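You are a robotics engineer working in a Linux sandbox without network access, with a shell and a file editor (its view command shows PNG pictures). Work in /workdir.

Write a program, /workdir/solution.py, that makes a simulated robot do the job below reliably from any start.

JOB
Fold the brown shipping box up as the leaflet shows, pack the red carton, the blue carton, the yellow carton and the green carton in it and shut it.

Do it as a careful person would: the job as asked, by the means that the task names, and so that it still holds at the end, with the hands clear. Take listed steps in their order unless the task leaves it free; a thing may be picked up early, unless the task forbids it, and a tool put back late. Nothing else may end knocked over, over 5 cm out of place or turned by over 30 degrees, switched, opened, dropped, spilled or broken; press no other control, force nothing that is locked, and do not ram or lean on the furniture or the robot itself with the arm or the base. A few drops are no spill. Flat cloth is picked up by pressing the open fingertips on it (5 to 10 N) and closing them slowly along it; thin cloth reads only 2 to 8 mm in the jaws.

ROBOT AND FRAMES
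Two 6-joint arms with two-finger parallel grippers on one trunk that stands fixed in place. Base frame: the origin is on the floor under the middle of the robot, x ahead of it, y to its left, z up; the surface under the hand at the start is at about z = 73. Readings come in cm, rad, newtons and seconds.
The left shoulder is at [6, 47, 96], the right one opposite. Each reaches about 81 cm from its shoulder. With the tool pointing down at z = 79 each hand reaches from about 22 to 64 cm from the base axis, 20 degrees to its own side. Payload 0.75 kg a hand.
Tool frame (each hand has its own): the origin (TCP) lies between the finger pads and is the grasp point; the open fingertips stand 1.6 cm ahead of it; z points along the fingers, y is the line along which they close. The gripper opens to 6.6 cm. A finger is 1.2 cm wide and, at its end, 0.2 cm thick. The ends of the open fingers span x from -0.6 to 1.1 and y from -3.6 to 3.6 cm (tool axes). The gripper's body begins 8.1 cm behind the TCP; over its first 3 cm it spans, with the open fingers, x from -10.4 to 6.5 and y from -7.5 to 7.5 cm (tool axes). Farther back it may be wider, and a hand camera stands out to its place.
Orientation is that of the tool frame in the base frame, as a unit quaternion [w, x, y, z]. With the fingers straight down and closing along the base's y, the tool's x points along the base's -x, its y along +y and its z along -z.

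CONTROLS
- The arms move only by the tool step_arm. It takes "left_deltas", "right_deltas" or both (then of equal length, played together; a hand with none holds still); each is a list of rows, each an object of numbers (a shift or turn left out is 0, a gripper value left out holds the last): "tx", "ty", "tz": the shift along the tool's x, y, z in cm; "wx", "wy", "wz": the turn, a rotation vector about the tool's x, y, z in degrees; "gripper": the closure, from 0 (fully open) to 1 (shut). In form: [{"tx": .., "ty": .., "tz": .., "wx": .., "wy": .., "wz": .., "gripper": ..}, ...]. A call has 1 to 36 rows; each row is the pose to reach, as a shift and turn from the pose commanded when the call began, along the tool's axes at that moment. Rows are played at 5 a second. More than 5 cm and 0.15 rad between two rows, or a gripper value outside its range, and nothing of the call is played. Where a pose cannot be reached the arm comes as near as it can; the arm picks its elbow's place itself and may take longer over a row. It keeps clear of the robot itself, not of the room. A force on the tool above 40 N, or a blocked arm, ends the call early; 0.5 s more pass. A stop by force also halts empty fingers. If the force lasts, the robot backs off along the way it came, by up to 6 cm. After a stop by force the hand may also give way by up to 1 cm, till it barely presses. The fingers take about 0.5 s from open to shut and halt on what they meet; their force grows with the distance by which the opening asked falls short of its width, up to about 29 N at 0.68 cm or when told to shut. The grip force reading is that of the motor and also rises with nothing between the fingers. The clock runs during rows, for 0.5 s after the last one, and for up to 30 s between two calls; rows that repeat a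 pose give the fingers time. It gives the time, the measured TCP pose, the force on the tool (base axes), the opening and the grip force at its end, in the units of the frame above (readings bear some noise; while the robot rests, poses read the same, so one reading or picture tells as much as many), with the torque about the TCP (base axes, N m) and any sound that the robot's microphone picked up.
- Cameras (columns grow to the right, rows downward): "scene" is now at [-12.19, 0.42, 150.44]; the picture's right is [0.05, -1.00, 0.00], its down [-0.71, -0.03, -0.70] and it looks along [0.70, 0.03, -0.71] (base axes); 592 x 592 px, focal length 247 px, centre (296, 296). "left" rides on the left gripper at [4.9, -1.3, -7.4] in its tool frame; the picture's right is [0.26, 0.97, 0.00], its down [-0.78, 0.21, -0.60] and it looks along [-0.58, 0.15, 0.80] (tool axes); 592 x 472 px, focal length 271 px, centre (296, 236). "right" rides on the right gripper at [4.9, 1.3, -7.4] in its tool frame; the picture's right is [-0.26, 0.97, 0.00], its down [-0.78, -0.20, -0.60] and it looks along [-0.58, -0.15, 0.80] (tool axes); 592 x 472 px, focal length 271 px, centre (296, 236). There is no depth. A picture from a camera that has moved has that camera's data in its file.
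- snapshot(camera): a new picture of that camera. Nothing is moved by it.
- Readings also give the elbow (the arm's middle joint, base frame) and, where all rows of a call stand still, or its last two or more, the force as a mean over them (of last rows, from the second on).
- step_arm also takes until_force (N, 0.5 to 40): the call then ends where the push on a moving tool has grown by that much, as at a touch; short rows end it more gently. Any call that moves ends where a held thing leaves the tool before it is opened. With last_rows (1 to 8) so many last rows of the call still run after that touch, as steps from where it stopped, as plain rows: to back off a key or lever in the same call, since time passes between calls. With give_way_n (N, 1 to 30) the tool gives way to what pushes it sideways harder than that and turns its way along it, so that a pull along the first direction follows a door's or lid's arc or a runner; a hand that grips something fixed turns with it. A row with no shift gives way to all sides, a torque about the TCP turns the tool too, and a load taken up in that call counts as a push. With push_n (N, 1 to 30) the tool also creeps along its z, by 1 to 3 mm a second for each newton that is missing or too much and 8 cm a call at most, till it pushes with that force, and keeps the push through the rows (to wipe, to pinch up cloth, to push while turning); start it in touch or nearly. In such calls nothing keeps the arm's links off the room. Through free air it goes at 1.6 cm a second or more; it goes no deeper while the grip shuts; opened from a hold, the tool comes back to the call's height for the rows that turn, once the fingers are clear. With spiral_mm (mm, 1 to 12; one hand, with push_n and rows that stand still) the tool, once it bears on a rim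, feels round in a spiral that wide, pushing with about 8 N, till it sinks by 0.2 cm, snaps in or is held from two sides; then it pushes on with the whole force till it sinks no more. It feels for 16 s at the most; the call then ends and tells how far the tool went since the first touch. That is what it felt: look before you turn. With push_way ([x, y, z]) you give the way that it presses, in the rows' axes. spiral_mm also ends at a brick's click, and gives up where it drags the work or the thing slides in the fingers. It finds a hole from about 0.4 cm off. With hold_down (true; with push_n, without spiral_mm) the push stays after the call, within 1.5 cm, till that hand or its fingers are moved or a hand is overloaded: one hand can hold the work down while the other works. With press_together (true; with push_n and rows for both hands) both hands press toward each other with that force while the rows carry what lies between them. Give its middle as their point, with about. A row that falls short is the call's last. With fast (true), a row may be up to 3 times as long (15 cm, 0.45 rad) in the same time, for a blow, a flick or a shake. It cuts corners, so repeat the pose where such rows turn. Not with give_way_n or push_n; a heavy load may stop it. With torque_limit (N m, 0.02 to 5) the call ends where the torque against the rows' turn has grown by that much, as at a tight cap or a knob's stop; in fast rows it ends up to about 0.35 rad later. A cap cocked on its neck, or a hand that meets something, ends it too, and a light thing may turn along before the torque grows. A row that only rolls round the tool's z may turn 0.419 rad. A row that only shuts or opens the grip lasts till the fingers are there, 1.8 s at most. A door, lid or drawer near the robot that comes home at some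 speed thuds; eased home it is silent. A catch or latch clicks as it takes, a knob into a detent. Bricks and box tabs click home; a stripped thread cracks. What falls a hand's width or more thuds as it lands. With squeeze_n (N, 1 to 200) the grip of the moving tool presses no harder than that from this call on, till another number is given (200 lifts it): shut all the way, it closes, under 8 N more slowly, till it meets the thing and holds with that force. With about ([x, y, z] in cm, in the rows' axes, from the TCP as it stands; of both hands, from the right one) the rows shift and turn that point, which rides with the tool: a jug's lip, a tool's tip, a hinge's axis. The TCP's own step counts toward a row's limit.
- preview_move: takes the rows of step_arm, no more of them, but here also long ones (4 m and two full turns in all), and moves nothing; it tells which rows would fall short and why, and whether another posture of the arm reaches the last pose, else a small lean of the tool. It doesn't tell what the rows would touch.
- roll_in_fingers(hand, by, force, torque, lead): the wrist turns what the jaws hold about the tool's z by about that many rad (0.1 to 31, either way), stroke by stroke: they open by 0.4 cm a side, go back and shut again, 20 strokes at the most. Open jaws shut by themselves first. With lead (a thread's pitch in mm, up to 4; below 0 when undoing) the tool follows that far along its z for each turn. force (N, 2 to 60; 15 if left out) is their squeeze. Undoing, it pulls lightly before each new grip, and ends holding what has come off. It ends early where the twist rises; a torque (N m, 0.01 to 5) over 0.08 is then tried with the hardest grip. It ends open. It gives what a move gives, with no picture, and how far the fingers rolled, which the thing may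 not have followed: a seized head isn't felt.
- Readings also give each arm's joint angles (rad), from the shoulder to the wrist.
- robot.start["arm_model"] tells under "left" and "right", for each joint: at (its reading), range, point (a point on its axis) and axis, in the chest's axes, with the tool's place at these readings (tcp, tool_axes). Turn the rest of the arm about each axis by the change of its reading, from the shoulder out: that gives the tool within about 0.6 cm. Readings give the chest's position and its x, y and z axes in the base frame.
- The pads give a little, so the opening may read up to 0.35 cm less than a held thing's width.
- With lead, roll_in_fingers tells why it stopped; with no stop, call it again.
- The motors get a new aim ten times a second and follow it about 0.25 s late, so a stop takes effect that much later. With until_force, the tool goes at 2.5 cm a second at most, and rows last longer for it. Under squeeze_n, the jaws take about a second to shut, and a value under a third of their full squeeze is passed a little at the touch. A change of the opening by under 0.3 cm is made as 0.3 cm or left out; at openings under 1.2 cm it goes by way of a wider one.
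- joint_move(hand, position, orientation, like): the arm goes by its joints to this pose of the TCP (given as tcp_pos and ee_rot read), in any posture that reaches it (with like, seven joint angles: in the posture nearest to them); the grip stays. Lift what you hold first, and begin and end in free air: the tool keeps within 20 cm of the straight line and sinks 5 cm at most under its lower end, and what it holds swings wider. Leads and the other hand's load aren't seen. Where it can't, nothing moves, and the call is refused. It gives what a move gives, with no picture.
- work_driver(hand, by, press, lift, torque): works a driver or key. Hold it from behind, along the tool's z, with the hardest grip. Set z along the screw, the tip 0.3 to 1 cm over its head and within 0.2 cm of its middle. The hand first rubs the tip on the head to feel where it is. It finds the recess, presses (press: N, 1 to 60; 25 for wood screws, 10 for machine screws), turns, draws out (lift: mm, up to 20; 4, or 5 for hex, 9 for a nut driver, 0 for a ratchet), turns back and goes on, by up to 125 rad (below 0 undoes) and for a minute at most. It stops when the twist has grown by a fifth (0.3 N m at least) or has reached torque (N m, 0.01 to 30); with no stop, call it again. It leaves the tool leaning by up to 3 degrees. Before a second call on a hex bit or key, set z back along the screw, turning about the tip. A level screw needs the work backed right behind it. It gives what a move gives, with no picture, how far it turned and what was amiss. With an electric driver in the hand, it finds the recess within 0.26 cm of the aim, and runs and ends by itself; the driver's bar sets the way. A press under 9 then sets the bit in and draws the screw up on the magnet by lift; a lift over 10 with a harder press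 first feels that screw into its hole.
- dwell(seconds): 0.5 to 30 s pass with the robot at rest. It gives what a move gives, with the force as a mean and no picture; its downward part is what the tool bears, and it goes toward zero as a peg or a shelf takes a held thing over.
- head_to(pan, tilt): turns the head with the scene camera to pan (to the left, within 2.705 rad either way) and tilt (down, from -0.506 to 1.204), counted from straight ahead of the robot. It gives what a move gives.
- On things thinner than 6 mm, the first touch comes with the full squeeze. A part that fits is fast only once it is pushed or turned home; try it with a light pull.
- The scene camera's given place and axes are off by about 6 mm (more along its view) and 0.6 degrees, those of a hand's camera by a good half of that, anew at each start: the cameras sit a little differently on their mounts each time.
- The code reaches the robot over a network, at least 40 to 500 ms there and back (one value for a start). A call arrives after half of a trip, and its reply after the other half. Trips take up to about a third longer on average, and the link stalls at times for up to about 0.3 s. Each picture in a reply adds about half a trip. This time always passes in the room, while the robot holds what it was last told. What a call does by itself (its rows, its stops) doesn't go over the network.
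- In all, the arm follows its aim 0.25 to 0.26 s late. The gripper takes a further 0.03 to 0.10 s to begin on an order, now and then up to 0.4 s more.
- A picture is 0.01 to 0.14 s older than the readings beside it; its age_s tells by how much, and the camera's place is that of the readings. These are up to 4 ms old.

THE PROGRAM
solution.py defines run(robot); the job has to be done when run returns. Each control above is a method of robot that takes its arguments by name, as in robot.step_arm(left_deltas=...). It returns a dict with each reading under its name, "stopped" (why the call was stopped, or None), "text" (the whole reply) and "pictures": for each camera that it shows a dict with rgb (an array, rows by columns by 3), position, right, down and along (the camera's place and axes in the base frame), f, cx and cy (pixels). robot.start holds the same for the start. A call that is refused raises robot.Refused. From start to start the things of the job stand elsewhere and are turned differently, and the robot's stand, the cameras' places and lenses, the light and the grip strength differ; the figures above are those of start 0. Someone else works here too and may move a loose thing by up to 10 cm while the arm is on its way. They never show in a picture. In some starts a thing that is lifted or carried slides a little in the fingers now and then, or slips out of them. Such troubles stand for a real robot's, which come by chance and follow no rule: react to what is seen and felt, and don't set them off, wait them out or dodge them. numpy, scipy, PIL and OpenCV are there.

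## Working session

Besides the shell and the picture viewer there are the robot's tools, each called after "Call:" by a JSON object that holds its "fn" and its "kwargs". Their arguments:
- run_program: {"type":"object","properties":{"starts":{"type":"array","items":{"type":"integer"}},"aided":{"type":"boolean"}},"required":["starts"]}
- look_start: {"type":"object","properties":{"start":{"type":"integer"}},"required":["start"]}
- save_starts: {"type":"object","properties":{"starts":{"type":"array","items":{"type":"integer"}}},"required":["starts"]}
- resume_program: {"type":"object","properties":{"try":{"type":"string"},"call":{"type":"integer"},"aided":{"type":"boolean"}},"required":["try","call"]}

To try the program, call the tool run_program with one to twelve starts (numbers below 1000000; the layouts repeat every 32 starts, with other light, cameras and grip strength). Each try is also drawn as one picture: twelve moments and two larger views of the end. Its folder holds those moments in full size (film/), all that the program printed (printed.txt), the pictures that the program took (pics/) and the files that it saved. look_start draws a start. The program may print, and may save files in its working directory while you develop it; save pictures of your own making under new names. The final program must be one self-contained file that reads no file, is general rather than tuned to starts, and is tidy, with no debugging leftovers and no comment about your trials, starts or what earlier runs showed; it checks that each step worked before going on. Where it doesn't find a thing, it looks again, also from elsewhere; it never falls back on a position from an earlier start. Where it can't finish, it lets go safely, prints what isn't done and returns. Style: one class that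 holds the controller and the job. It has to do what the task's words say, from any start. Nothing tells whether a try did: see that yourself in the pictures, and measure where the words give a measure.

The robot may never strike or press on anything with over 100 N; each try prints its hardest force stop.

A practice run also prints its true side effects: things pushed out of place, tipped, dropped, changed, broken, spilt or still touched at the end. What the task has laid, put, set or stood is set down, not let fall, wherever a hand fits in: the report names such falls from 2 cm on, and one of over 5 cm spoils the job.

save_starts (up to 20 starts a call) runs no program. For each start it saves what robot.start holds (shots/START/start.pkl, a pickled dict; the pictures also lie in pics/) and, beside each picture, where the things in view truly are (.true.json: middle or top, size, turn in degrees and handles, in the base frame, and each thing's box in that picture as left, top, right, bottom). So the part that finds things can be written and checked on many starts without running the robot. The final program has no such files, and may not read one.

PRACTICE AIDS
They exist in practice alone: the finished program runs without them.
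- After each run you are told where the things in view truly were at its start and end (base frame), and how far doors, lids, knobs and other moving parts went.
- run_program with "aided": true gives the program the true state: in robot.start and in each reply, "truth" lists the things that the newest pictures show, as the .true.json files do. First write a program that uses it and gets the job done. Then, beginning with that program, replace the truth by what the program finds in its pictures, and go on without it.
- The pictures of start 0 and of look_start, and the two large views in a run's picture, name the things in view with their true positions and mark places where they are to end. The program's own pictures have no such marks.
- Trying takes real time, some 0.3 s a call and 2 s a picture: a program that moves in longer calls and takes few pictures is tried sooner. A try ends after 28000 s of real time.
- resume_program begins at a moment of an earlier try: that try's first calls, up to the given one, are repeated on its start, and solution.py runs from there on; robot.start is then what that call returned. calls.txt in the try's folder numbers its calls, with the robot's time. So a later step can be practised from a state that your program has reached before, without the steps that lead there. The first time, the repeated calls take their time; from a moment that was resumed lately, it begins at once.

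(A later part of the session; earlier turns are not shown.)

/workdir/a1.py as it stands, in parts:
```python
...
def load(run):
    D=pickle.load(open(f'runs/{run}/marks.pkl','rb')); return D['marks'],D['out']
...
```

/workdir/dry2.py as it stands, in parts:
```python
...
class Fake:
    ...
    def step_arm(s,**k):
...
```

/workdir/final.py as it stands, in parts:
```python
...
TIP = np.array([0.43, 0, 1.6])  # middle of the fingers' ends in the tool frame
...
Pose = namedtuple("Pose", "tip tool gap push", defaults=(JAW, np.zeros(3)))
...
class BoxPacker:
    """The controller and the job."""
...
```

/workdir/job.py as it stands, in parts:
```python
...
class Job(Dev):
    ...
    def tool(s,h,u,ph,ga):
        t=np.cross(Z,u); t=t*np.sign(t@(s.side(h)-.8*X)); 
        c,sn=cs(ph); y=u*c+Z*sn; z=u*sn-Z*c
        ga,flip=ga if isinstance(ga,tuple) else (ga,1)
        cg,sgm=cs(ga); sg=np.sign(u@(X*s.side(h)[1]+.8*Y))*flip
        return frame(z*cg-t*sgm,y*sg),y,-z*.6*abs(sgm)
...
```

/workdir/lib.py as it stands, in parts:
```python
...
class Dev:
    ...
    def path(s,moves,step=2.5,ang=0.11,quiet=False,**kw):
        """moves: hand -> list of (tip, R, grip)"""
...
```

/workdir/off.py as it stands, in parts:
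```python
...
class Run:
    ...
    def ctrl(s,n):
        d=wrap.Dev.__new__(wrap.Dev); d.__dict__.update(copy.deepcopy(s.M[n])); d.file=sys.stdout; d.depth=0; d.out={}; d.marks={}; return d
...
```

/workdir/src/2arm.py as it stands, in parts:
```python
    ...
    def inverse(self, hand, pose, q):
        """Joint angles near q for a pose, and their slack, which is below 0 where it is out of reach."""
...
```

View /workdir/pics/lead.png

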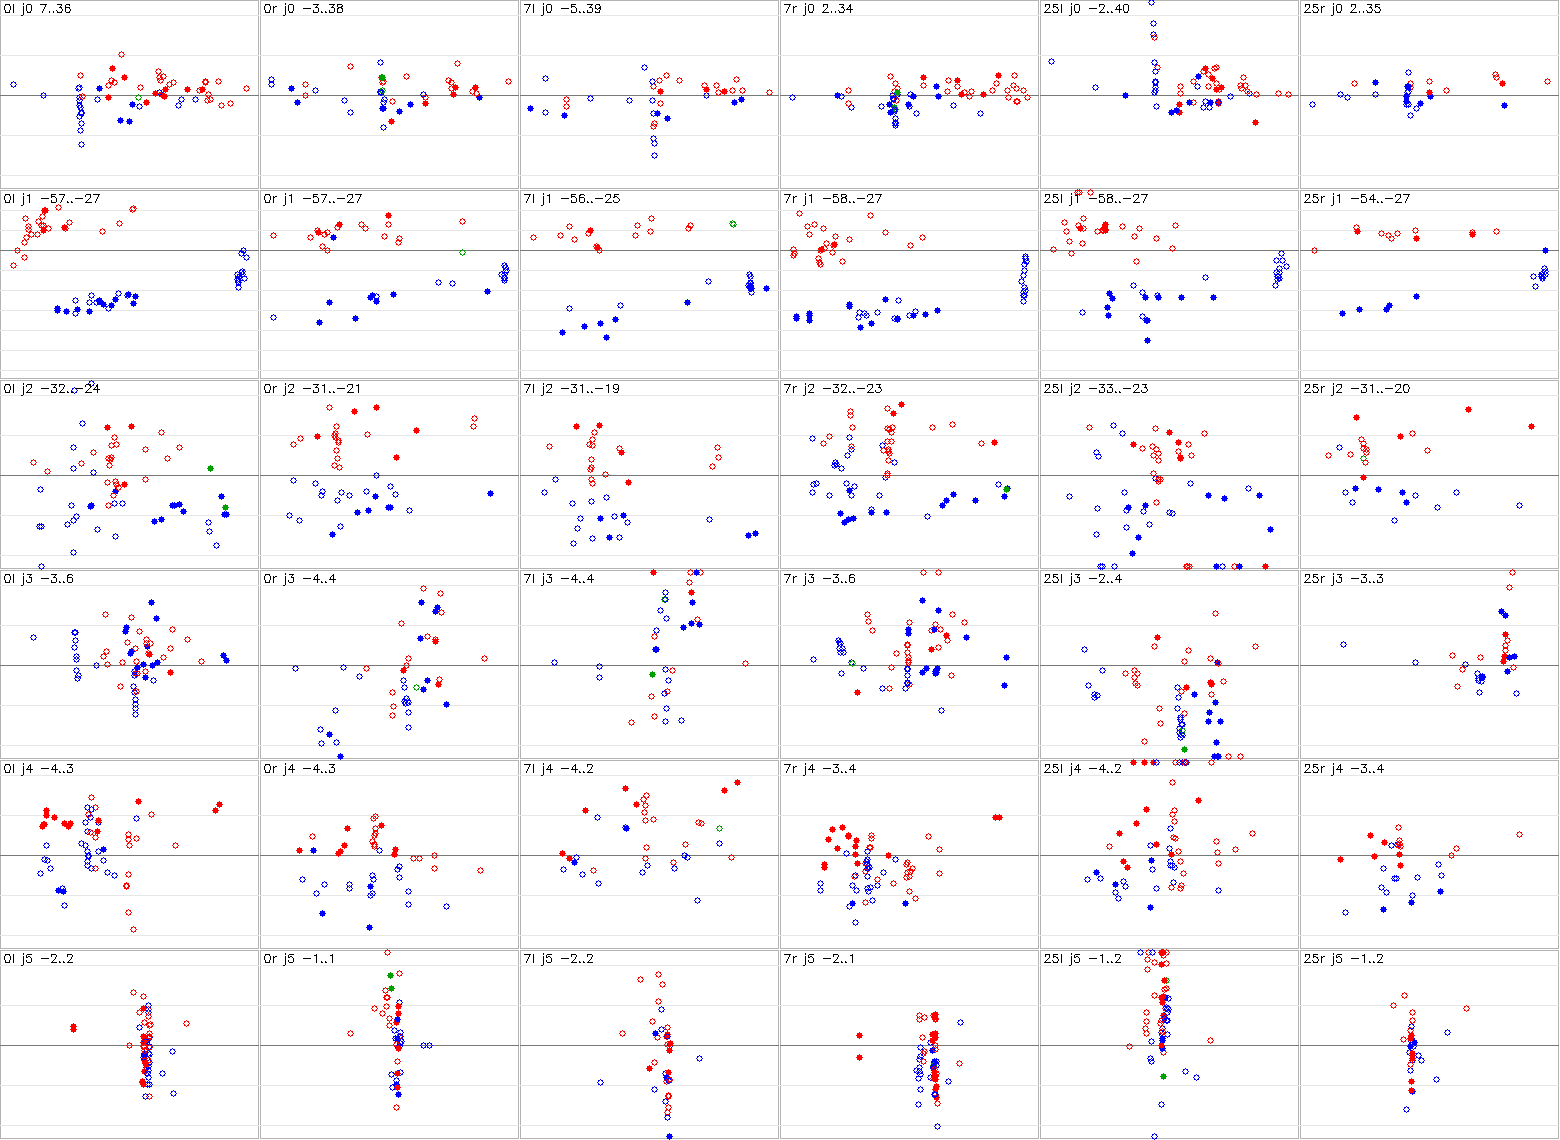

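```bash
cd /workdir; cat > a6.py <<'EOF'
import pickle,numpy as np,cv2
np.set_printoptions(precision=0,suppress=True,linewidth=200)
D=pickle.load(open('lead.pkl','rb'))
for k in [('075_start25','left'),('075_start0','left')]:
    print(k)
    for a in D[k]:
        print(int(a[25]),'F' if a[24] else ' ',a[:6],'hd',a[6:12],'arm',a[13].round(), 'moved',a[26:32])
EOF
python3 a6.py | sed -E 's/ +/ /g' | head -64; grep -h '!!' runs/075_start25/log.txt | cut -c1-150
```

```text
('075_start25', 'left')
2 F [-0. 0. 12. 4. -8. -0.] hd [-1. 1. -1. 1. 1. 1.] arm -57.0 moved [-109. 445. -595. 407. 23. 207.]
4 F [ 0. -31. 12. -1. -7. -7.] hd [ 1. -1. 1. -1. -1. -1.] arm -53.0 moved [ 322. -251. 490. -797. -299. -2756.]
6 F [ 0. -14. 4. -19. -6. 25.] hd [-1. -1. 1. 1. -1. 1.] arm -38.0 moved [ -219. -459. 1101. 696. -1211. 4126.]
8 F [ 0. 9. -5. 4. 2. -8.] hd [ 1. 1. -1. -1. 1. -1.] arm -51.0 moved [ 164. 337. -743. -593. 951. -2642.]
10 F [-3. 12. 7. 5. -9. 1.] hd [-1. 1. 1. 1. -1. 1.] arm -48.0 moved [-413. -6. 155. 1012. -269. 2454.]
15 F [ 1. -9. 4. -12. 4. 14.] hd [-1. -1. 1. 1. 1. 1.] arm -28.0 moved [-861. -839. 1051. 538. 93. 1892.]
30 F [ 2. 6. -9. -11. 1. 12.] hd [-1. 1. -1. 1. 1. 1.] arm -44.0 moved [-319. 517. -728. 202. 496. 1484.]
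32 F [ 7. -15. 7. -16. -2. 9.] hd [ 1. -1. 1. -1. -1. -1.] arm -29.0 moved [ 340. -501. 710. -228. -510. -1478.]
37 F [ 8. 1. -12. -15. 5. 21.] hd [-1. 1. -1. 1. 1. 1.] arm -42.0 moved [-587. 438. -672. 178. 613. 1253.]
39 F [ 3. 11. 8. -11. -3. 3.] hd [ 1. 1. 1. -1. -1. -1.] arm -46.0 moved [ 784. 225. 108. -187. -702. -1274.]
41 F [-2. 7. -2. -8. 1. 9.] hd [ 1. 1. -1. -1. 1. 1.] arm -47.0 moved [ -2. 27. -28. 9. 17. 14.]
48 [ -0. -24. -14. -21. 14. 12.] hd [-1. -1. -1. -1. 1. -1.] arm -37.0 moved [ -4. -234. -39. -3. 260. 0.]
50 F [ 14. -2. -7. -16. 10. 20.] hd [ 1. -1. 1. -1. 1. 1.] arm -28.0 moved [ 156. -445. 187. -4. 251. 390.]
51 F [ 0. 12. -9. 5. -6. -2.] hd [ 1. 1. -1. 1. -1. 1.] arm -54.0 moved [ 563. 904. -867. 44. -202. 771.]
52 [-7. 11. 8. 7. -4. -8.] hd [ 1. 1. 1. 1. -1. -1.] arm -53.0 moved [ -7. 0. 28. 14. -44. -26.]
60 [ -2. -29. -8. -7. 5. 12.] hd [-1. -1. -1. -1. 1. 1.] arm -50.0 moved [ -7. -115. -9. -20. 122. 10.]
63 F [ -3. -13. -1. -15. 18. 6.] hd [-1. -1. 1. -1. 1. -1.] arm -29.0 moved [-296. -714. 710. -145. 154. -315.]
66 F [ 2. 4. 5. -2. -8. 4.] hd [ 1. 1. -1. 1. 1. 1.] arm -55.0 moved [ 461. 887. -1375. 47. 169. 3763.]
68 F [ 3. -11. -2. -15. 7. 6.] hd [-1. -1. 1. -1. -1. -1.] arm -28.0 moved [ -465. -895. 1387. -54. -181. -3757.]
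69 F [ 1. 10. -1. 1. -11. 2.] hd [ 1. 1. -1. 1. -1. 1.] arm -51.0 moved [ 349. 808. -721. 136. -215. 394.]
70 [-2. 10. 11. -6. -7. -1.] hd [ 1. 1. 1. 1. -1. -1.] arm -50.0 moved [ -5. 8. 35. 19. -58. -24.]
78 [ -4. -33. -8. -14. 3. 11.] hd [-1. -1. -1. -1. 1. 1.] arm -50.0 moved [ -8. -108. -21. -19. 130. 27.]
81 F [ 1. -13. -1. -15. 11. 14.] hd [-1. -1. 1. -1. 1. 1.] arm -29.0 moved [ -86. -740. 747. -205. 86. 64.]
84 F [ 2. 3. 6. -2. -8. 3.] hd [ 1. 1. -1. 1. 1. 1.] arm -53.0 moved [ 290. 804. -1232. 166. 136. 3419.]
86 F [ 3. -14. 5. -17. -3. 9.] hd [-1. -1. 1. -1. -1. -1.] arm -29.0 moved [ -291. -808. 1230. -167. -140. -3421.]
87 F [ 0. 10. -9. -7. 2. 4.] hd [ 1. 1. -1. 1. -1. -1.] arm -50.0 moved [ 134. 822. -735. 199. -174. 7.]
88 [-4. 10. 4. -4. -1. 2.] hd [ 1. 1. 1. 1. -1. -1.] arm -50.0 moved [ -4. 11. 18. 5. -28. -12.]
91 [ -4. -22. -20. -9. 11. 7.] hd [-1. -1. -1. -1. 1. 1.] arm -50.0 moved [ -16. -119. -28. -26. 136. 30.]
92 F [ 8. -13. 6. -18. 8. 16.] hd [-1. -1. 1. -1. 1. 0.] arm -29.0 moved [-120. -712. 727. -187. 88. -13.]
94 F [ 5. 11. -8. -5. -5. 6.] hd [ 1. 1. -1. 1. 1. 1.] arm -53.0 moved [ 298. 800. -1200. 173. 118. 3407.]
96 F [ 6. -11. 5. -13. 2. 12.] hd [-1. -1. 1. -1. -1. -1.] arm -29.0 moved [ -291. -801. 1202. -176. -138. -3414.]
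97 F [ 2. 11. -10. -5. -4. 3.] hd [ 1. 1. -1. 1. -1. -1.] arm -50.0 moved [ 137. 818. -717. 207. -167. 13.]
98 [ -2. 13. 8. -5. -13. 1.] hd [ 1. 1. 1. 1. -1. -1.] arm -50.0 moved [ -5. 7. 14. 7. -32. -16.]
106 [ -2. -24. -16. -14. 8. 16.] hd [-1. -1. -1. -1. 1. 1.] arm -49.0 moved [ -12. -117. -8. -18. 125. 20.]
109 F [ 1. -18. 12. -14. 4. 9.] hd [-1. -1. 1. -1. 1. -1.] arm -29.0 moved [-185. -702. 682. -187. 143. -103.]
112 F [ 3. 16. -15. -1. -2. 8.] hd [ 1. 1. -1. 1. 1. 1.] arm -53.0 moved [ 334. 791. -1192. 149. 101. 3485.]
114 F [ 2. -5. 0. -18. -3. 8.] hd [-1. -1. 1. -1. -1. -1.] arm -29.0 moved [ -334. -797. 1196. -142. -114. -3487.]
117 F [ -2. 12. -3. 13. -8. -15.] hd [ 1. 1. -1. 1. -1. -1.] arm -42.0 moved [ 346. 574. -200. 729. -641. -262.]
138 [ 1. -24. -5. 1. 0. -0.] hd [ 1. -1. -1. -1. 1. 1.] arm -41.0 moved [ 237. -506. 528. -102. -755. -115.]
140 F [ 1. -2. 10. -8. -2. 1.] hd [ 1. 1. -1. -1. 1. -1.] arm -54.0 moved [ 171. 367. -1269. -1155. 1107. -716.]
142 F [ -2. -23. 10. 2. -9. 3.] hd [-1. -1. 1. 1. -1. 1.] arm -44.0 moved [-161. -337. 1122. 809. -991. 1089.]
156 [ 2. -24. -6. -12. -2. 12.] hd [ 1. -1. -1. -1. 1. 1.] arm -44.0 moved [ 223. -467. 504. -241. -589. 123.]
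157 F [ 2. 9. -4. -8. 1. -3.] hd [ 1. 1. -1. -1. 1. -1.] arm -55.0 moved [ 131. 347. -1202. -855. 1048. -1049.]
159 F [ -3. -21. 5. 0. -7. 6.] hd [-1. -1. 1. 1. -1. 1.] arm -46.0 moved [-199. -319. 1096. 822. -960. 1050.]
173 [ 4. -24. -5. -19. -3. 20.] hd [ 1. -1. -1. -1. 1. 1.] arm -45.0 moved [ 199. -468. 525. -218. -599. 53.]
174 F [ 4. 14. -13. -7. 3. -4.] hd [ 1. 1. -1. -1. 1. -1.] arm -55.0 moved [ 171. 328. -1167. -854. 1017. -1028.]
176 F [ -2. -18. 6. -4. -8. 5.] hd [-1. -1. 1. 1. -1. 1.] arm -47.0 moved [-209. -316. 1085. 826. -944. 1047.]
183 [ 5. -45. -56. -69. 75. 83.] hd [-1. -1. 1. -1. 1. 1.] arm -45.0 moved [ -23. -129. 85. -108. 82. 115.]
184 [ 5. -35. -82. -56. 82. 69.] hd [-1. -1. -1. -1. 1. 1.] arm -45.0 moved [ 0. -51. 0. -44. 37. 53.]
185 F [ 28. -8. -85. -17. 97. 33.] hd [-1. -1. 1. -1. 1. 1.] arm -28.0 moved [-258. -693. 470. -515. 443. 138.]
187 F [ 7. 74. -201. -3. 121. 19.] hd [ 1. 1. -1. 1. 1. 1.] arm -54.0 moved [ 347. 823. -1283. 150. 176. 3496.]
189 F [ 18. -5. -81. -6. 81. 7.] hd [-1. -1. 1. -1. -1. -1.] arm -28.0 moved [ -335. -809. 1253. -160. -139. -3463.]
190 F [ 6. -6. -70. -40. 67. 50.] hd [ 1. 1. -1. 1. -1. -1.] arm -46.0 moved [ 272. 711. -518. 546. -383. -129.]
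204 [ 7. -35. -76. -60. 70. 76.] hd [ 1. -1. -1. -1. 1. 1.] arm -45.0 moved [ 181. -470. 564. -168. -625. 2.]
205 F [ 2. 100. -247. -5. 135. -68.] hd [ 1. 1. -1. -1. 1. -1.] arm -54.0 moved [ 199. 208. -963. -899. 916. -888.]
207 F [ 15. -5. -81. -7. 81. 22.] hd [-1. -1. 1. 1. -1. 1.] arm -28.0 moved [-485. -852. 1403. 389. -436. 966.]
216 F [ 7. 51. -152. -5. 99. 21.] hd [ 1. 1. -1. 1. 1. 1.] arm -52.0 moved [ 349. 749. -1148. 152. 94. 3489.]
218 F [ 2. -33. -67. -41. 69. 60.] hd [-1. -1. 1. 1. -1. -1.] arm -46.0 moved [ -104. -42. 633. 424. -384. -3606.]
('075_start0', 'left')
2 F [ -1. 21. -26. 2. 8. 8.] hd [-1. 1. -1. 1. -1. 1.] arm -51.0 moved [ -2. 237. -375. 291. -108. 1213.]
4 F [ 3. -25. 1. -0. 1. -7.] hd [ 1. -1. 1. -1. -1. -1.] arm -49.0 moved [ 134. -80. 166. -417. -164. -4358.]
6 F [-1. 14. 3. 1. -4. 6.] hd [-1. 1. 1. 1. -1. 1.] arm -49.0 moved [-295. 77. 122. 569. -75. 4194.]
8 F [ 3. -26. 3. -4. -1. -2.] hd [ 1. -1. 1. -1. -1. -1.] arm -47.0 moved [ 67. -164. 157. -281. -93. -3020.]
   !! 181  ["left hand out of reach, approached as far as the arm can: row 1 (row 1: the arm can't take that pose from this posture; short by 0.0 cm a
   !! 232 stopped in row 2 (left hand): the force on the tool passed its limit at 48 N (the readings are from after the stop); the commanded pose is n
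```

```bash
cd /workdir; python3 - <<'EOF'
from off import *
R=Run('075_start25')
for n in (179,180,181,182):
    d=R.ctrl(n); print(n,R.O[n]['reading']['left_joint angles'],d.aim['left'])
print(d.model['left'].range.T)
EOF
cat > solution.py <<'EOF'
import sys; sys.path.insert(0,'/workdir')
from final import *
np.set_printoptions(precision=3,suppress=True,linewidth=200)
def run(robot):
    b=BoxPacker(robot)
    def show(tag,r,full=False):
        print('==',tag,r.get('stopped'),r.get('time'),r.get('left_tcp_pos'),r.get('left_ee_rot'),r.get('left_joint angles'))
        if full: print(r['text']); print({k:v for k,v in r.items() if k not in('text','pictures')} if 'preview' in tag else '')
    show('start',robot.start)
    show('preview',robot.preview_move(left_deltas=[{'tx':1.0}]),True)
    show('still',robot.step_arm(left_deltas=[{'tx':0.0}]))
    p=[38,20,95]; q=[0,0,1,0]
    show('jm',robot.joint_move(hand='left',position=p,orientation=q,like=list(robot.start['left_joint angles'])),True)
    show('still',robot.step_arm(left_deltas=[{'tx':0.0}]))
    show('still',robot.step_arm(left_deltas=[{'tx':0.0}]))
    for k in range(2):
        for d in (3,-3,-3,3): show(f'z{d}',robot.step_arm(left_deltas=[{'tz':d/2},{'tz':d}]))
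    show('jm',robot.joint_move(hand='left',position=p,orientation=q,like=list(robot.start['left_joint angles'])))
    for d in (3,-3,-3,3): show(f'z{d}',robot.step_arm(left_deltas=[{'tz':d/2},{'tz':d}]))
    show('uf',robot.step_arm(left_deltas=[{'tz':-1},{'tz':-2}],until_force=0.5),True)
    show('uf',robot.step_arm(left_deltas=[{'tz':1},{'tz':2}],until_force=0.5),True)
    show('jm',robot.joint_move(hand='left',position=p,orientation=q))
    for d in (3,-3,-3,3): show(f'z{d}',robot.step_arm(left_deltas=[{'tz':d/2},{'tz':d}]))
EOF
```

```text
179 [0.824, 0.679, 0.0, 1.724, 0.579, 0.49, -1.192] [ 0.83  0.67  1.73  0.58  0.49 -1.17]
180 [0.815, 0.689, 0.0, 1.698, 0.553, 0.504, -1.182] [ 0.82  0.67  1.71  0.57  0.5  -1.17]
181 [0.815, 0.689, 0.0, 1.698, 0.555, 0.503, -1.185] [ 0.81  0.69  1.7   0.56  0.5  -1.19]
182 [0.812, 0.691, 0.0, 1.716, 0.632, 0.452, -1.29] [ 0.81  0.69  1.7   0.56  0.5  -1.19]
[[-3.05 -1.82  0.03 -3.05 -1.83 -3.05]
 [ 3.05  1.22  3.11  3.05  2.2   3.05]]
```

Call:
{"fn": "run_program", "kwargs": {"starts": [25]}}

```text
start 25: the program ran to its end; ended at 25 s after 25 calls; force stops 0; side effects: none; picture: runs/076_start25/film.png
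truly, at the start (base frame, cm): brown shipping box middle [33.3, -10.3, 73.1], turned -167.0 degrees; red carton middle [27.6, 36.7, 74.2], turned 128.0 degrees; brown shipping box inside top [33.4, -10.4, 73.3], turned -167.0 degrees; blue carton middle [40.2, 16.7, 74.2], turned 78.0 degrees; yellow carton middle [27.1, -48.2, 73.9], turned 104.0 degrees; green carton middle [52.6, -44.4, 74.1], turned 17.0 degrees; brown shipping box lid middle [38.1, -30.3, 73.1], turned to 0.0 degrees (shut 90.0, open 0.0); brown shipping box back wall middle [35.8, -20.6, 73.1], turned to -0.0 degrees (shut 90.0, open 0.0); brown shipping box right lid wing middle [27.4, -33.2, 73.1], turned to 0.0 degrees (shut 90.0, open 0.0); brown shipping box right back ear middle [24.1, -23.3, 73.1], turned to 0.0 degrees (shut 90.0, open 0.0); brown shipping box lid flap middle [40.3, -39.7, 73.1], turned to 0.0 degrees (shut 90.0, open 0.0); brown shipping box left lid wing middle [48.9, -28.1, 73.1], turned to 0.0 degrees (shut 90.0, open 0.0); brown shipping box left back ear middle [47.5, -17.7, 73.1], turned to 0.0 degrees (shut 90.0, open 0.0); brown shipping box inner wall middle [29.6, 5.3, 73.1], turned to 0.0 degrees (shut 90.0, open 0.0); brown shipping box wall top middle [30.3, 2.7, 73.1], turned to -0.0 degrees (shut 90.0, open 0.0); brown shipping box front wall middle [30.9, 0.0, 73.1], turned to -0.0 degrees (shut 90.0, open 0.0)
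truly, at the end (base frame, cm): brown shipping box middle [33.3, -10.3, 73.1], turned -167.0 degrees; red carton middle [27.6, 36.7, 74.2], turned 128.0 degrees; brown shipping box inside top [33.4, -10.4, 73.3], turned -167.0 degrees; blue carton middle [40.2, 16.7, 74.2], turned 78.0 degrees; yellow carton middle [27.1, -48.2, 73.9], turned 104.0 degrees; green carton middle [52.6, -44.4, 74.1], turned 17.0 degrees; brown shipping box lid middle [38.1, -30.3, 73.1], turned to 0.0 degrees (shut 90.0, open 0.0); brown shipping box back wall middle [35.8, -20.6, 73.1], turned to -0.0 degrees (shut 90.0, open 0.0); brown shipping box right lid wing middle [27.4, -33.2, 73.1], turned to 0.0 degrees (shut 90.0, open 0.0); brown shipping box inner wall middle [29.6, 5.3, 73.1], turned to 0.0 degrees (shut 90.0, open 0.0); brown shipping box left front ear middle [42.6, 3.0, 73.1], turned to -0.0 degrees (shut 90.0, open 0.0); brown shipping box right back ear middle [24.1, -23.3, 73.1], turned to 0.0 degrees (shut 90.0, open 0.0); brown shipping box lid flap middle [40.3, -39.7, 73.1], turned to 0.0 degrees (shut 90.0, open 0.0); brown shipping box left lid wing middle [48.9, -28.1, 73.1], turned to 0.0 degrees (shut 90.0, open 0.0); brown shipping box wall top middle [30.3, 2.7, 73.1], turned to -0.0 degrees (shut 90.0, open 0.0); brown shipping box left back ear middle [47.5, -17.7, 73.1], turned to 0.0 degrees (shut 90.0, open 0.0)
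truly, parts that move: brown shipping box lid turns from 90 (shut) to 0 (open) degrees: 0 at the start, 0 to 0 on the way, 0 at the end; brown shipping box back wall turns from 90 (shut) to 0 (open) degrees: -0 at the start, -0 to -0 on the way, -0 at the end; brown shipping box right lid wing turns from 90 (shut) to 0 (open) degrees: 0 at the start, 0 to 0 on the way, 0 at the end; brown shipping box right back ear turns from 90 (shut) to 0 (open) degrees: 0 at the start, 0 to 0 on the way, 0 at the end; brown shipping box lid flap turns from 90 (shut) to 0 (open) degrees: 0 at the start, 0 to 0 on the way, 0 at the end; brown shipping box left lid wing turns from 90 (shut) to 0 (open) degrees: 0 at the start, 0 to 0 on the way, 0 at the end; brown shipping box left back ear turns from 90 (shut) to 0 (open) degrees: 0 at the start, 0 to 0 on the way, 0 at the end; brown shipping box inner wall turns from 90 (shut) to 0 (open) degrees: 0 at the start, 0 to 0 on the way, 0 at the end
97, 0.698]
left_elbow: [16.29, 38.31, 123.39]
right_tcp_pos: [35.81, -27.69, 98.33]
right_ee_rot: [-0.004, -0.002, 1.0, -0.003]
right_contact_force: [0.1, 0.2, 0.5]
right_ft_torque: [0.01, 0.07, -0.02]
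right_gripper_width: 6.6
right_finger_force: 0.0
right_joint angles: [0.574, 0.024, 0.0, 1.799, 0.0, 1.328, 0.571]
right_elbow: [11.6, -43.39, 125.8]
left joints allow a turn about the tool's z of: [3.665, -2.269]
chest position: [0.01, -0.02, 95.99]
chest axes: [[1.0, 0.0, 0.0], [0.0, 1.0, 0.0], [0.0, 0.0, 1.0]]
head pan, tilt: [-0.063, 1.026]
stopped in row 2 (left hand): the force on the tool changed by as much as was asked; the commanded pose now lies on the row's line, as far along as the tool got

== uf stopped in row 1 (left hand): the force on the tool changed by as much as was asked; the commanded pose now lies on the row's line, as far along as the tool got 20.1 [37.76, 20.17, 94.4] [-0.01, 0.0, 1.0, 0.008] [0.7, 0.262, 0.0, 1.616, 0.002, 1.292, 0.698]
time: 20.1
left_tcp_pos: [37.76, 20.17, 94.4]
left_ee_rot: [-0.01, 0.0, 1.0, 0.008]
left_contact_force: [-2.6, 1.6, -2.3]
left_ft_torque: [-0.09, -0.11, -0.01]
left_gripper_width: 6.6
left_finger_force: 0.1
left_joint angles: [0.7, 0.262, 0.0, 1.616, 0.002, 1.292, 0.698]
left_elbow: [16.29, 38.31, 123.39]
right_tcp_pos: [35.81, -27.69, 98.33]
right_ee_rot: [-0.004, -0.002, 1.0, -0.003]
right_contact_force: [0.7, -0.8, -0.1]
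right_ft_torque: [0.06, 0.02, -0.02]
right_gripper_width: 6.6
right_finger_force: 0.1
right_joint angles: [0.574, 0.024, 0.0, 1.799, 0.0, 1.328, 0.571]
right_elbow: [11.6, -43.39, 125.8]
left joints allow a turn about the tool's z of: [3.665, -2.269]
chest position: [0.01, -0.02, 95.99]
chest axes: [[1.0, 0.0, 0.0], [0.0, 1.0, 0.0], [0.0, 0.0, 1.0]]
head pan, tilt: [-0.063, 1.026]
stopped in row 1 (left hand): the force on the tool changed by as much as was asked; the commanded pose now lies on the row's line, as far along as the tool got

== jm None 21.0 [37.88, 20.08, 94.43] [-0.009, 0.0, 1.0, 0.006] [0.7, 0.262, 0.0, 1.614, 0.002, 1.286, 0.698]
== z3 None 22.1 [37.92, 20.03, 92.02] [-0.004, 0.001, 1.0, 0.002] [0.7, 0.283, 0.0, 1.669, 0.002, 1.197, 0.698]
== z-3 None 23.1 [37.67, 20.26, 93.11] [-0.017, 0.0, 1.0, 0.014] [0.7, 0.283, 0.0, 1.63, 0.002, 1.272, 0.698]
== z-3 None 24.2 [37.79, 20.21, 95.95] [-0.018, 0.0, 1.0, 0.015] [0.7, 0.26, 0.0, 1.564, 0.002, 1.365, 0.698]
== z3 None 25.2 [38.02, 19.99, 94.66] [-0.005, 0.0, 1.0, 0.003] [0.7, 0.26, 0.0, 1.609, 0.002, 1.286, 0.698]
```

```bash
cd /workdir; grep -vE '^(right_|chest|head|left_(ft|gripper|finger|elbow|contact))' runs/076_start25/printed.txt | cut -c1-330 | head -60
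```

```text
== start None 0.0 [28.43, 5.73, 104.08] [-0.004, 0.0, 1.0, 0.006] [1.072, 0.41, 0.0, 1.065, 0.003, 1.682, 1.072]
== preview None None None None None
every row is in reach
{'stopped': None, 'every row is in reach': ''}
== still None 1.0 [28.41, 5.77, 104.1] [-0.005, 0.0, 1.0, 0.007] [1.072, 0.41, 0.0, 1.065, 0.003, 1.686, 1.072]
== jm None 2.5 [37.95, 20.0, 93.51] [-0.015, 0.0, 1.0, 0.011] [0.7, 0.286, 0.0, 1.613, 0.002, 1.283, 0.698]
time: 2.5
left_tcp_pos: [37.95, 20.0, 93.51]
left_ee_rot: [-0.015, 0.0, 1.0, 0.011]
left_joint angles: [0.7, 0.286, 0.0, 1.613, 0.002, 1.283, 0.698]

== still None 3.3 [37.94, 20.05, 93.47] [-0.015, 0.0, 1.0, 0.011] [0.7, 0.284, 0.0, 1.616, 0.003, 1.279, 0.696]
== still None 4.2 [37.92, 20.08, 93.45] [-0.015, 0.0, 1.0, 0.011] [0.7, 0.284, 0.0, 1.616, 0.003, 1.279, 0.696]
== z3 None 5.2 [37.89, 20.07, 91.94] [-0.005, 0.001, 1.0, 0.003] [0.7, 0.284, 0.0, 1.669, 0.003, 1.199, 0.696]
== z-3 None 6.3 [37.78, 20.2, 93.26] [-0.017, 0.0, 1.0, 0.013] [0.7, 0.284, 0.0, 1.623, 0.003, 1.278, 0.696]
== z-3 None 7.4 [37.84, 20.15, 96.07] [-0.018, 0.0, 1.0, 0.014] [0.7, 0.262, 0.0, 1.559, 0.003, 1.368, 0.698]
== z3 None 8.4 [37.93, 20.03, 94.49] [-0.008, 0.001, 1.0, 0.005] [0.7, 0.262, 0.0, 1.613, 0.003, 1.286, 0.698]
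== z3 None 9.5 [37.92, 20.02, 91.95] [-0.003, 0.001, 1.0, 0.002] [0.7, 0.284, 0.0, 1.669, 0.003, 1.196, 0.698]
== z-3 None 10.6 [37.68, 20.22, 93.09] [-0.018, 0.0, 1.0, 0.014] [0.7, 0.284, 0.0, 1.63, 0.002, 1.272, 0.698]
== z-3 None 11.6 [37.76, 20.18, 95.95] [-0.018, 0.0, 1.0, 0.015] [0.7, 0.26, 0.0, 1.566, 0.002, 1.363, 0.698]
== z3 None 12.7 [37.92, 20.03, 94.53] [-0.007, 0.0, 1.0, 0.004] [0.7, 0.26, 0.0, 1.613, 0.002, 1.285, 0.698]
== jm None 13.6 [37.93, 20.03, 94.49] [-0.006, 0.0, 1.0, 0.005] [0.7, 0.26, 0.0, 1.614, 0.002, 1.283, 0.698]
== z3 None 14.6 [37.99, 19.96, 91.99] [-0.004, 0.001, 1.0, 0.002] [0.702, 0.286, 0.0, 1.665, 0.002, 1.199, 0.698]
== z-3 None 15.7 [37.72, 20.23, 93.12] [-0.019, 0.0, 1.0, 0.015] [0.7, 0.286, 0.0, 1.625, 0.002, 1.279, 0.698]
== z-3 None 16.7 [37.88, 20.13, 96.08] [-0.018, 0.0, 1.0, 0.015] [0.7, 0.262, 0.0, 1.557, 0.002, 1.37, 0.698]
== z3 None 17.8 [37.99, 19.99, 94.63] [-0.007, 0.0, 1.0, 0.004] [0.7, 0.262, 0.0, 1.607, 0.002, 1.29, 0.698]
== uf stopped in row 2 (left hand): the force on the tool changed by as much as was asked; the commanded pose now lies on the row's line, as far along as the tool got 19.0 [37.93, 20.07, 94.71] [-0.009, 0.0, 1.0, 0.006] [0.7, 0.262, 0.0, 1.606, 0.002, 1.297, 0.698]
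time: 19.0
left_tcp_pos: [37.93, 20.07, 94.71]
left_ee_rot: [-0.009, 0.0, 1.0, 0.006]
left_joint angles: [0.7, 0.262, 0.0, 1.606, 0.002, 1.297, 0.698]
left joints allow a turn about the tool's z of: [3.665, -2.269]
stopped in row 2 (left hand): the force on the tool changed by as much as was asked; the commanded pose now lies on the row's line, as far along as the tool got

== uf stopped in row 1 (left hand): the force on the tool changed by as much as was asked; the commanded pose now lies on the row's line, as far along as the tool got 20.1 [37.76, 20.17, 94.4] [-0.01, 0.0, 1.0, 0.008] [0.7, 0.262, 0.0, 1.616, 0.002, 1.292, 0.698]
time: 20.1
left_tcp_pos: [37.76, 20.17, 94.4]
left_ee_rot: [-0.01, 0.0, 1.0, 0.008]
left_joint angles: [0.7, 0.262, 0.0, 1.616, 0.002, 1.292, 0.698]
left joints allow a turn about the tool's z of: [3.665, -2.269]
stopped in row 1 (left hand): the force on the tool changed by as much as was asked; the commanded pose now lies on the row's line, as far along as the tool got

== jm None 21.0 [37.88, 20.08, 94.43] [-0.009, 0.0, 1.0, 0.006] [0.7, 0.262, 0.0, 1.614, 0.002, 1.286, 0.698]
== z3 None 22.1 [37.92, 20.03, 92.02] [-0.004, 0.001, 1.0, 0.002] [0.7, 0.283, 0.0, 1.669, 0.002, 1.197, 0.698]
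== z-3 None 23.1 [37.67, 20.26, 93.11] [-0.017, 0.0, 1.0, 0.014] [0.7, 0.283, 0.0, 1.63, 0.002, 1.272, 0.698]
== z-3 None 24.2 [37.79, 20.21, 95.95] [-0.018, 0.0, 1.0, 0.015] [0.7, 0.26, 0.0, 1.564, 0.002, 1.365, 0.698]
== z3 None 25.2 [38.02, 19.99, 94.66] [-0.005, 0.0, 1.0, 0.003] [0.7, 0.26, 0.0, 1.609, 0.002, 1.286, 0.698]
```

```bash
cd /workdir; python3 - <<'EOF'
from off import *
np.set_printoptions(precision=3)
R=Run('075_start25')
for n in (177,178,179,180,181,182):
    d=R.ctrl(n); h='left'; tcp,tool=d.sent[h]; print(n,d.inverse(h,Pose(tcp+tool@TIP,tool),d.aim[h]+0),d.push[h],d.sag[h],d.heading[h],d.gap[h],R.O[n]['time'],R.O[n]['args'])
EOF
grep -E "^ *18[0-2]\b" runs/075_start25/calls.txt | cut -c1-400; grep -l "out of reach" runs/*/printed.txt runs/*/log.txt 2>/dev/null | head -20; grep -h "out of reach" runs/*/printed.txt | grep -oE "\(row.*" | cut -c1-140 | sort | uniq -c | sort -rn | head -20
```

```text
177 (array([ 0.824,  0.465,  1.716,  0.429,  0.648, -0.988]), np.float64(0.598066847563011)) [0. 0. 0.] [ 0.001  0.012 -0.003 -0.008 -0.001  0.001] [-1. -1.  1.  1. -1.  1.] 6.6 nan {'camera': 'left'}
178 (array([ 0.824,  0.677,  1.725,  0.56 ,  0.495, -1.161]), np.float64(0.44528251260697793)) [0. 0. 0.] [ 0.001  0.012 -0.003 -0.008 -0.001  0.001] [-1.     1.    -0.026  1.    -1.    -1.   ] 6.6 380.4 {}
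179 (array([ 0.824,  0.72 ,  1.733,  0.563,  0.49 , -1.177]), np.float64(0.4398260328030634)) [  0.   0. -16.] [ 0.001  0.012 -0.003 -0.008 -0.001  0.001] [-0.999  1.    -0.761  1.    -1.    -1.   ] 6.6 382.1 {}
180 (array([ 0.808,  0.726,  1.711,  0.546,  0.499, -1.176]), np.float64(0.4486505887761036)) [  3.999   0.1   -16.   ] [ 0.001  0.012 -0.003 -0.008 -0.001  0.001] [-1.     1.    -1.    -1.     1.    -0.793] 4.7400846243723205 383.4 {'squeeze_n': 9}
181 (array([ 0.815,  0.688,  1.7  ,  0.551,  0.5  , -1.183]), np.float64(0.4502850274662444)) [0. 0. 0.] [ 0.001  0.012 -0.003 -0.008 -0.001  0.001] [-1.     1.    -1.    -1.     1.    -0.793] 5.12367083309414 385.7 {'squeeze_n': 9}
182 (array([ 0.813,  0.712,  1.686,  0.543,  0.505, -1.187]), np.float64(0.45488783907218694)) [0. 0. 0.] [ 0.001  0.012 -0.003 -0.008 -0.001  0.001] [-1.     1.    -1.    -1.     1.    -0.793] 5.12367083309414 386.8 {'squeeze_n': 200}
180 383.4 s step_arm
181 385.7 s step_arm
182 386.8 s step_arm
runs/003_start0/printed.txt
runs/004_start0/printed.txt
runs/015_start0/printed.txt
runs/032_start0/printed.txt
runs/034_start0/printed.txt
runs/036_start0/printed.txt
runs/037_start0/printed.txt
runs/038_start0/printed.txt
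runs/047_start0/printed.txt
runs/075_start25/printed.txt
runs/075_start25/log.txt
      3 (row 2: joint 6 at its end (1 is at the shoulder); short by 1.1 cm and 0.0 rad)']
      1 (row 9: the arm would meet the robot's body; short by 0.7 cm and 0.017 rad)"]
      1 (row 8: the arm would meet the robot's body; short by 0.3 cm and 0.07 rad)"]
      1 (row 8: joint 6 at its end (1 is at the shoulder); short by 0.4 cm and 0.017 rad)']
      1 (row 7: the arm would meet the robot's body; short by 0.8 cm and 0.0 rad)"]
      1 (row 5: the arm can't take that pose from this posture; short by 1.1 cm and 0.052 rad)"]
      1 (row 5: the arm can't take that pose from this posture; short by 0.4 cm and 0.07 rad)"]
      1 (row 4: the arm would meet the robot's body; short by 0.5 cm and 0.017 rad)"]
      1 (row 4: the arm would meet the robot's body; short by 0.4 cm and 0.017 rad)"]
      1 (row 4: joint 5 at its end (1 is at the shoulder); short by 1.4 cm and 0.0 rad)
      1 (row 4: joint 2 at its end (1 is at the shoulder); short by 2.4 cm and 0.0 rad)
      1 (row 3: the arm would meet the robot's body; short by 0.4 cm and 0.0 rad)"]
      1 (row 2: the arm would meet the robot's body; short by 0.5 cm and 0.0 rad)"]
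      1 (row 2: joint 6 at its end (1 is at the shoulder); short by 1.0 cm and 0.0 rad)']
      1 (row 2: joint 6 at its end (1 is at the shoulder); short by 0.9 cm and 0.0 rad)']
      1 (row 27: the arm can't take that pose from this posture; short by 0.4 cm and 0.017 rad)"]
      1 (row 1: the arm would meet the robot's body; short by 2.8 cm and 0.017 rad)"]
      1 (row 1: the arm would meet the robot's body; short by 0.9 cm and 0.0 rad)"]
      1 (row 1: the arm would meet the robot's body; short by 0.8 cm and 0.0 rad)"]
      1 (row 1: the arm would meet the robot's body; short by 0.7 cm and 0.0 rad)"]
```

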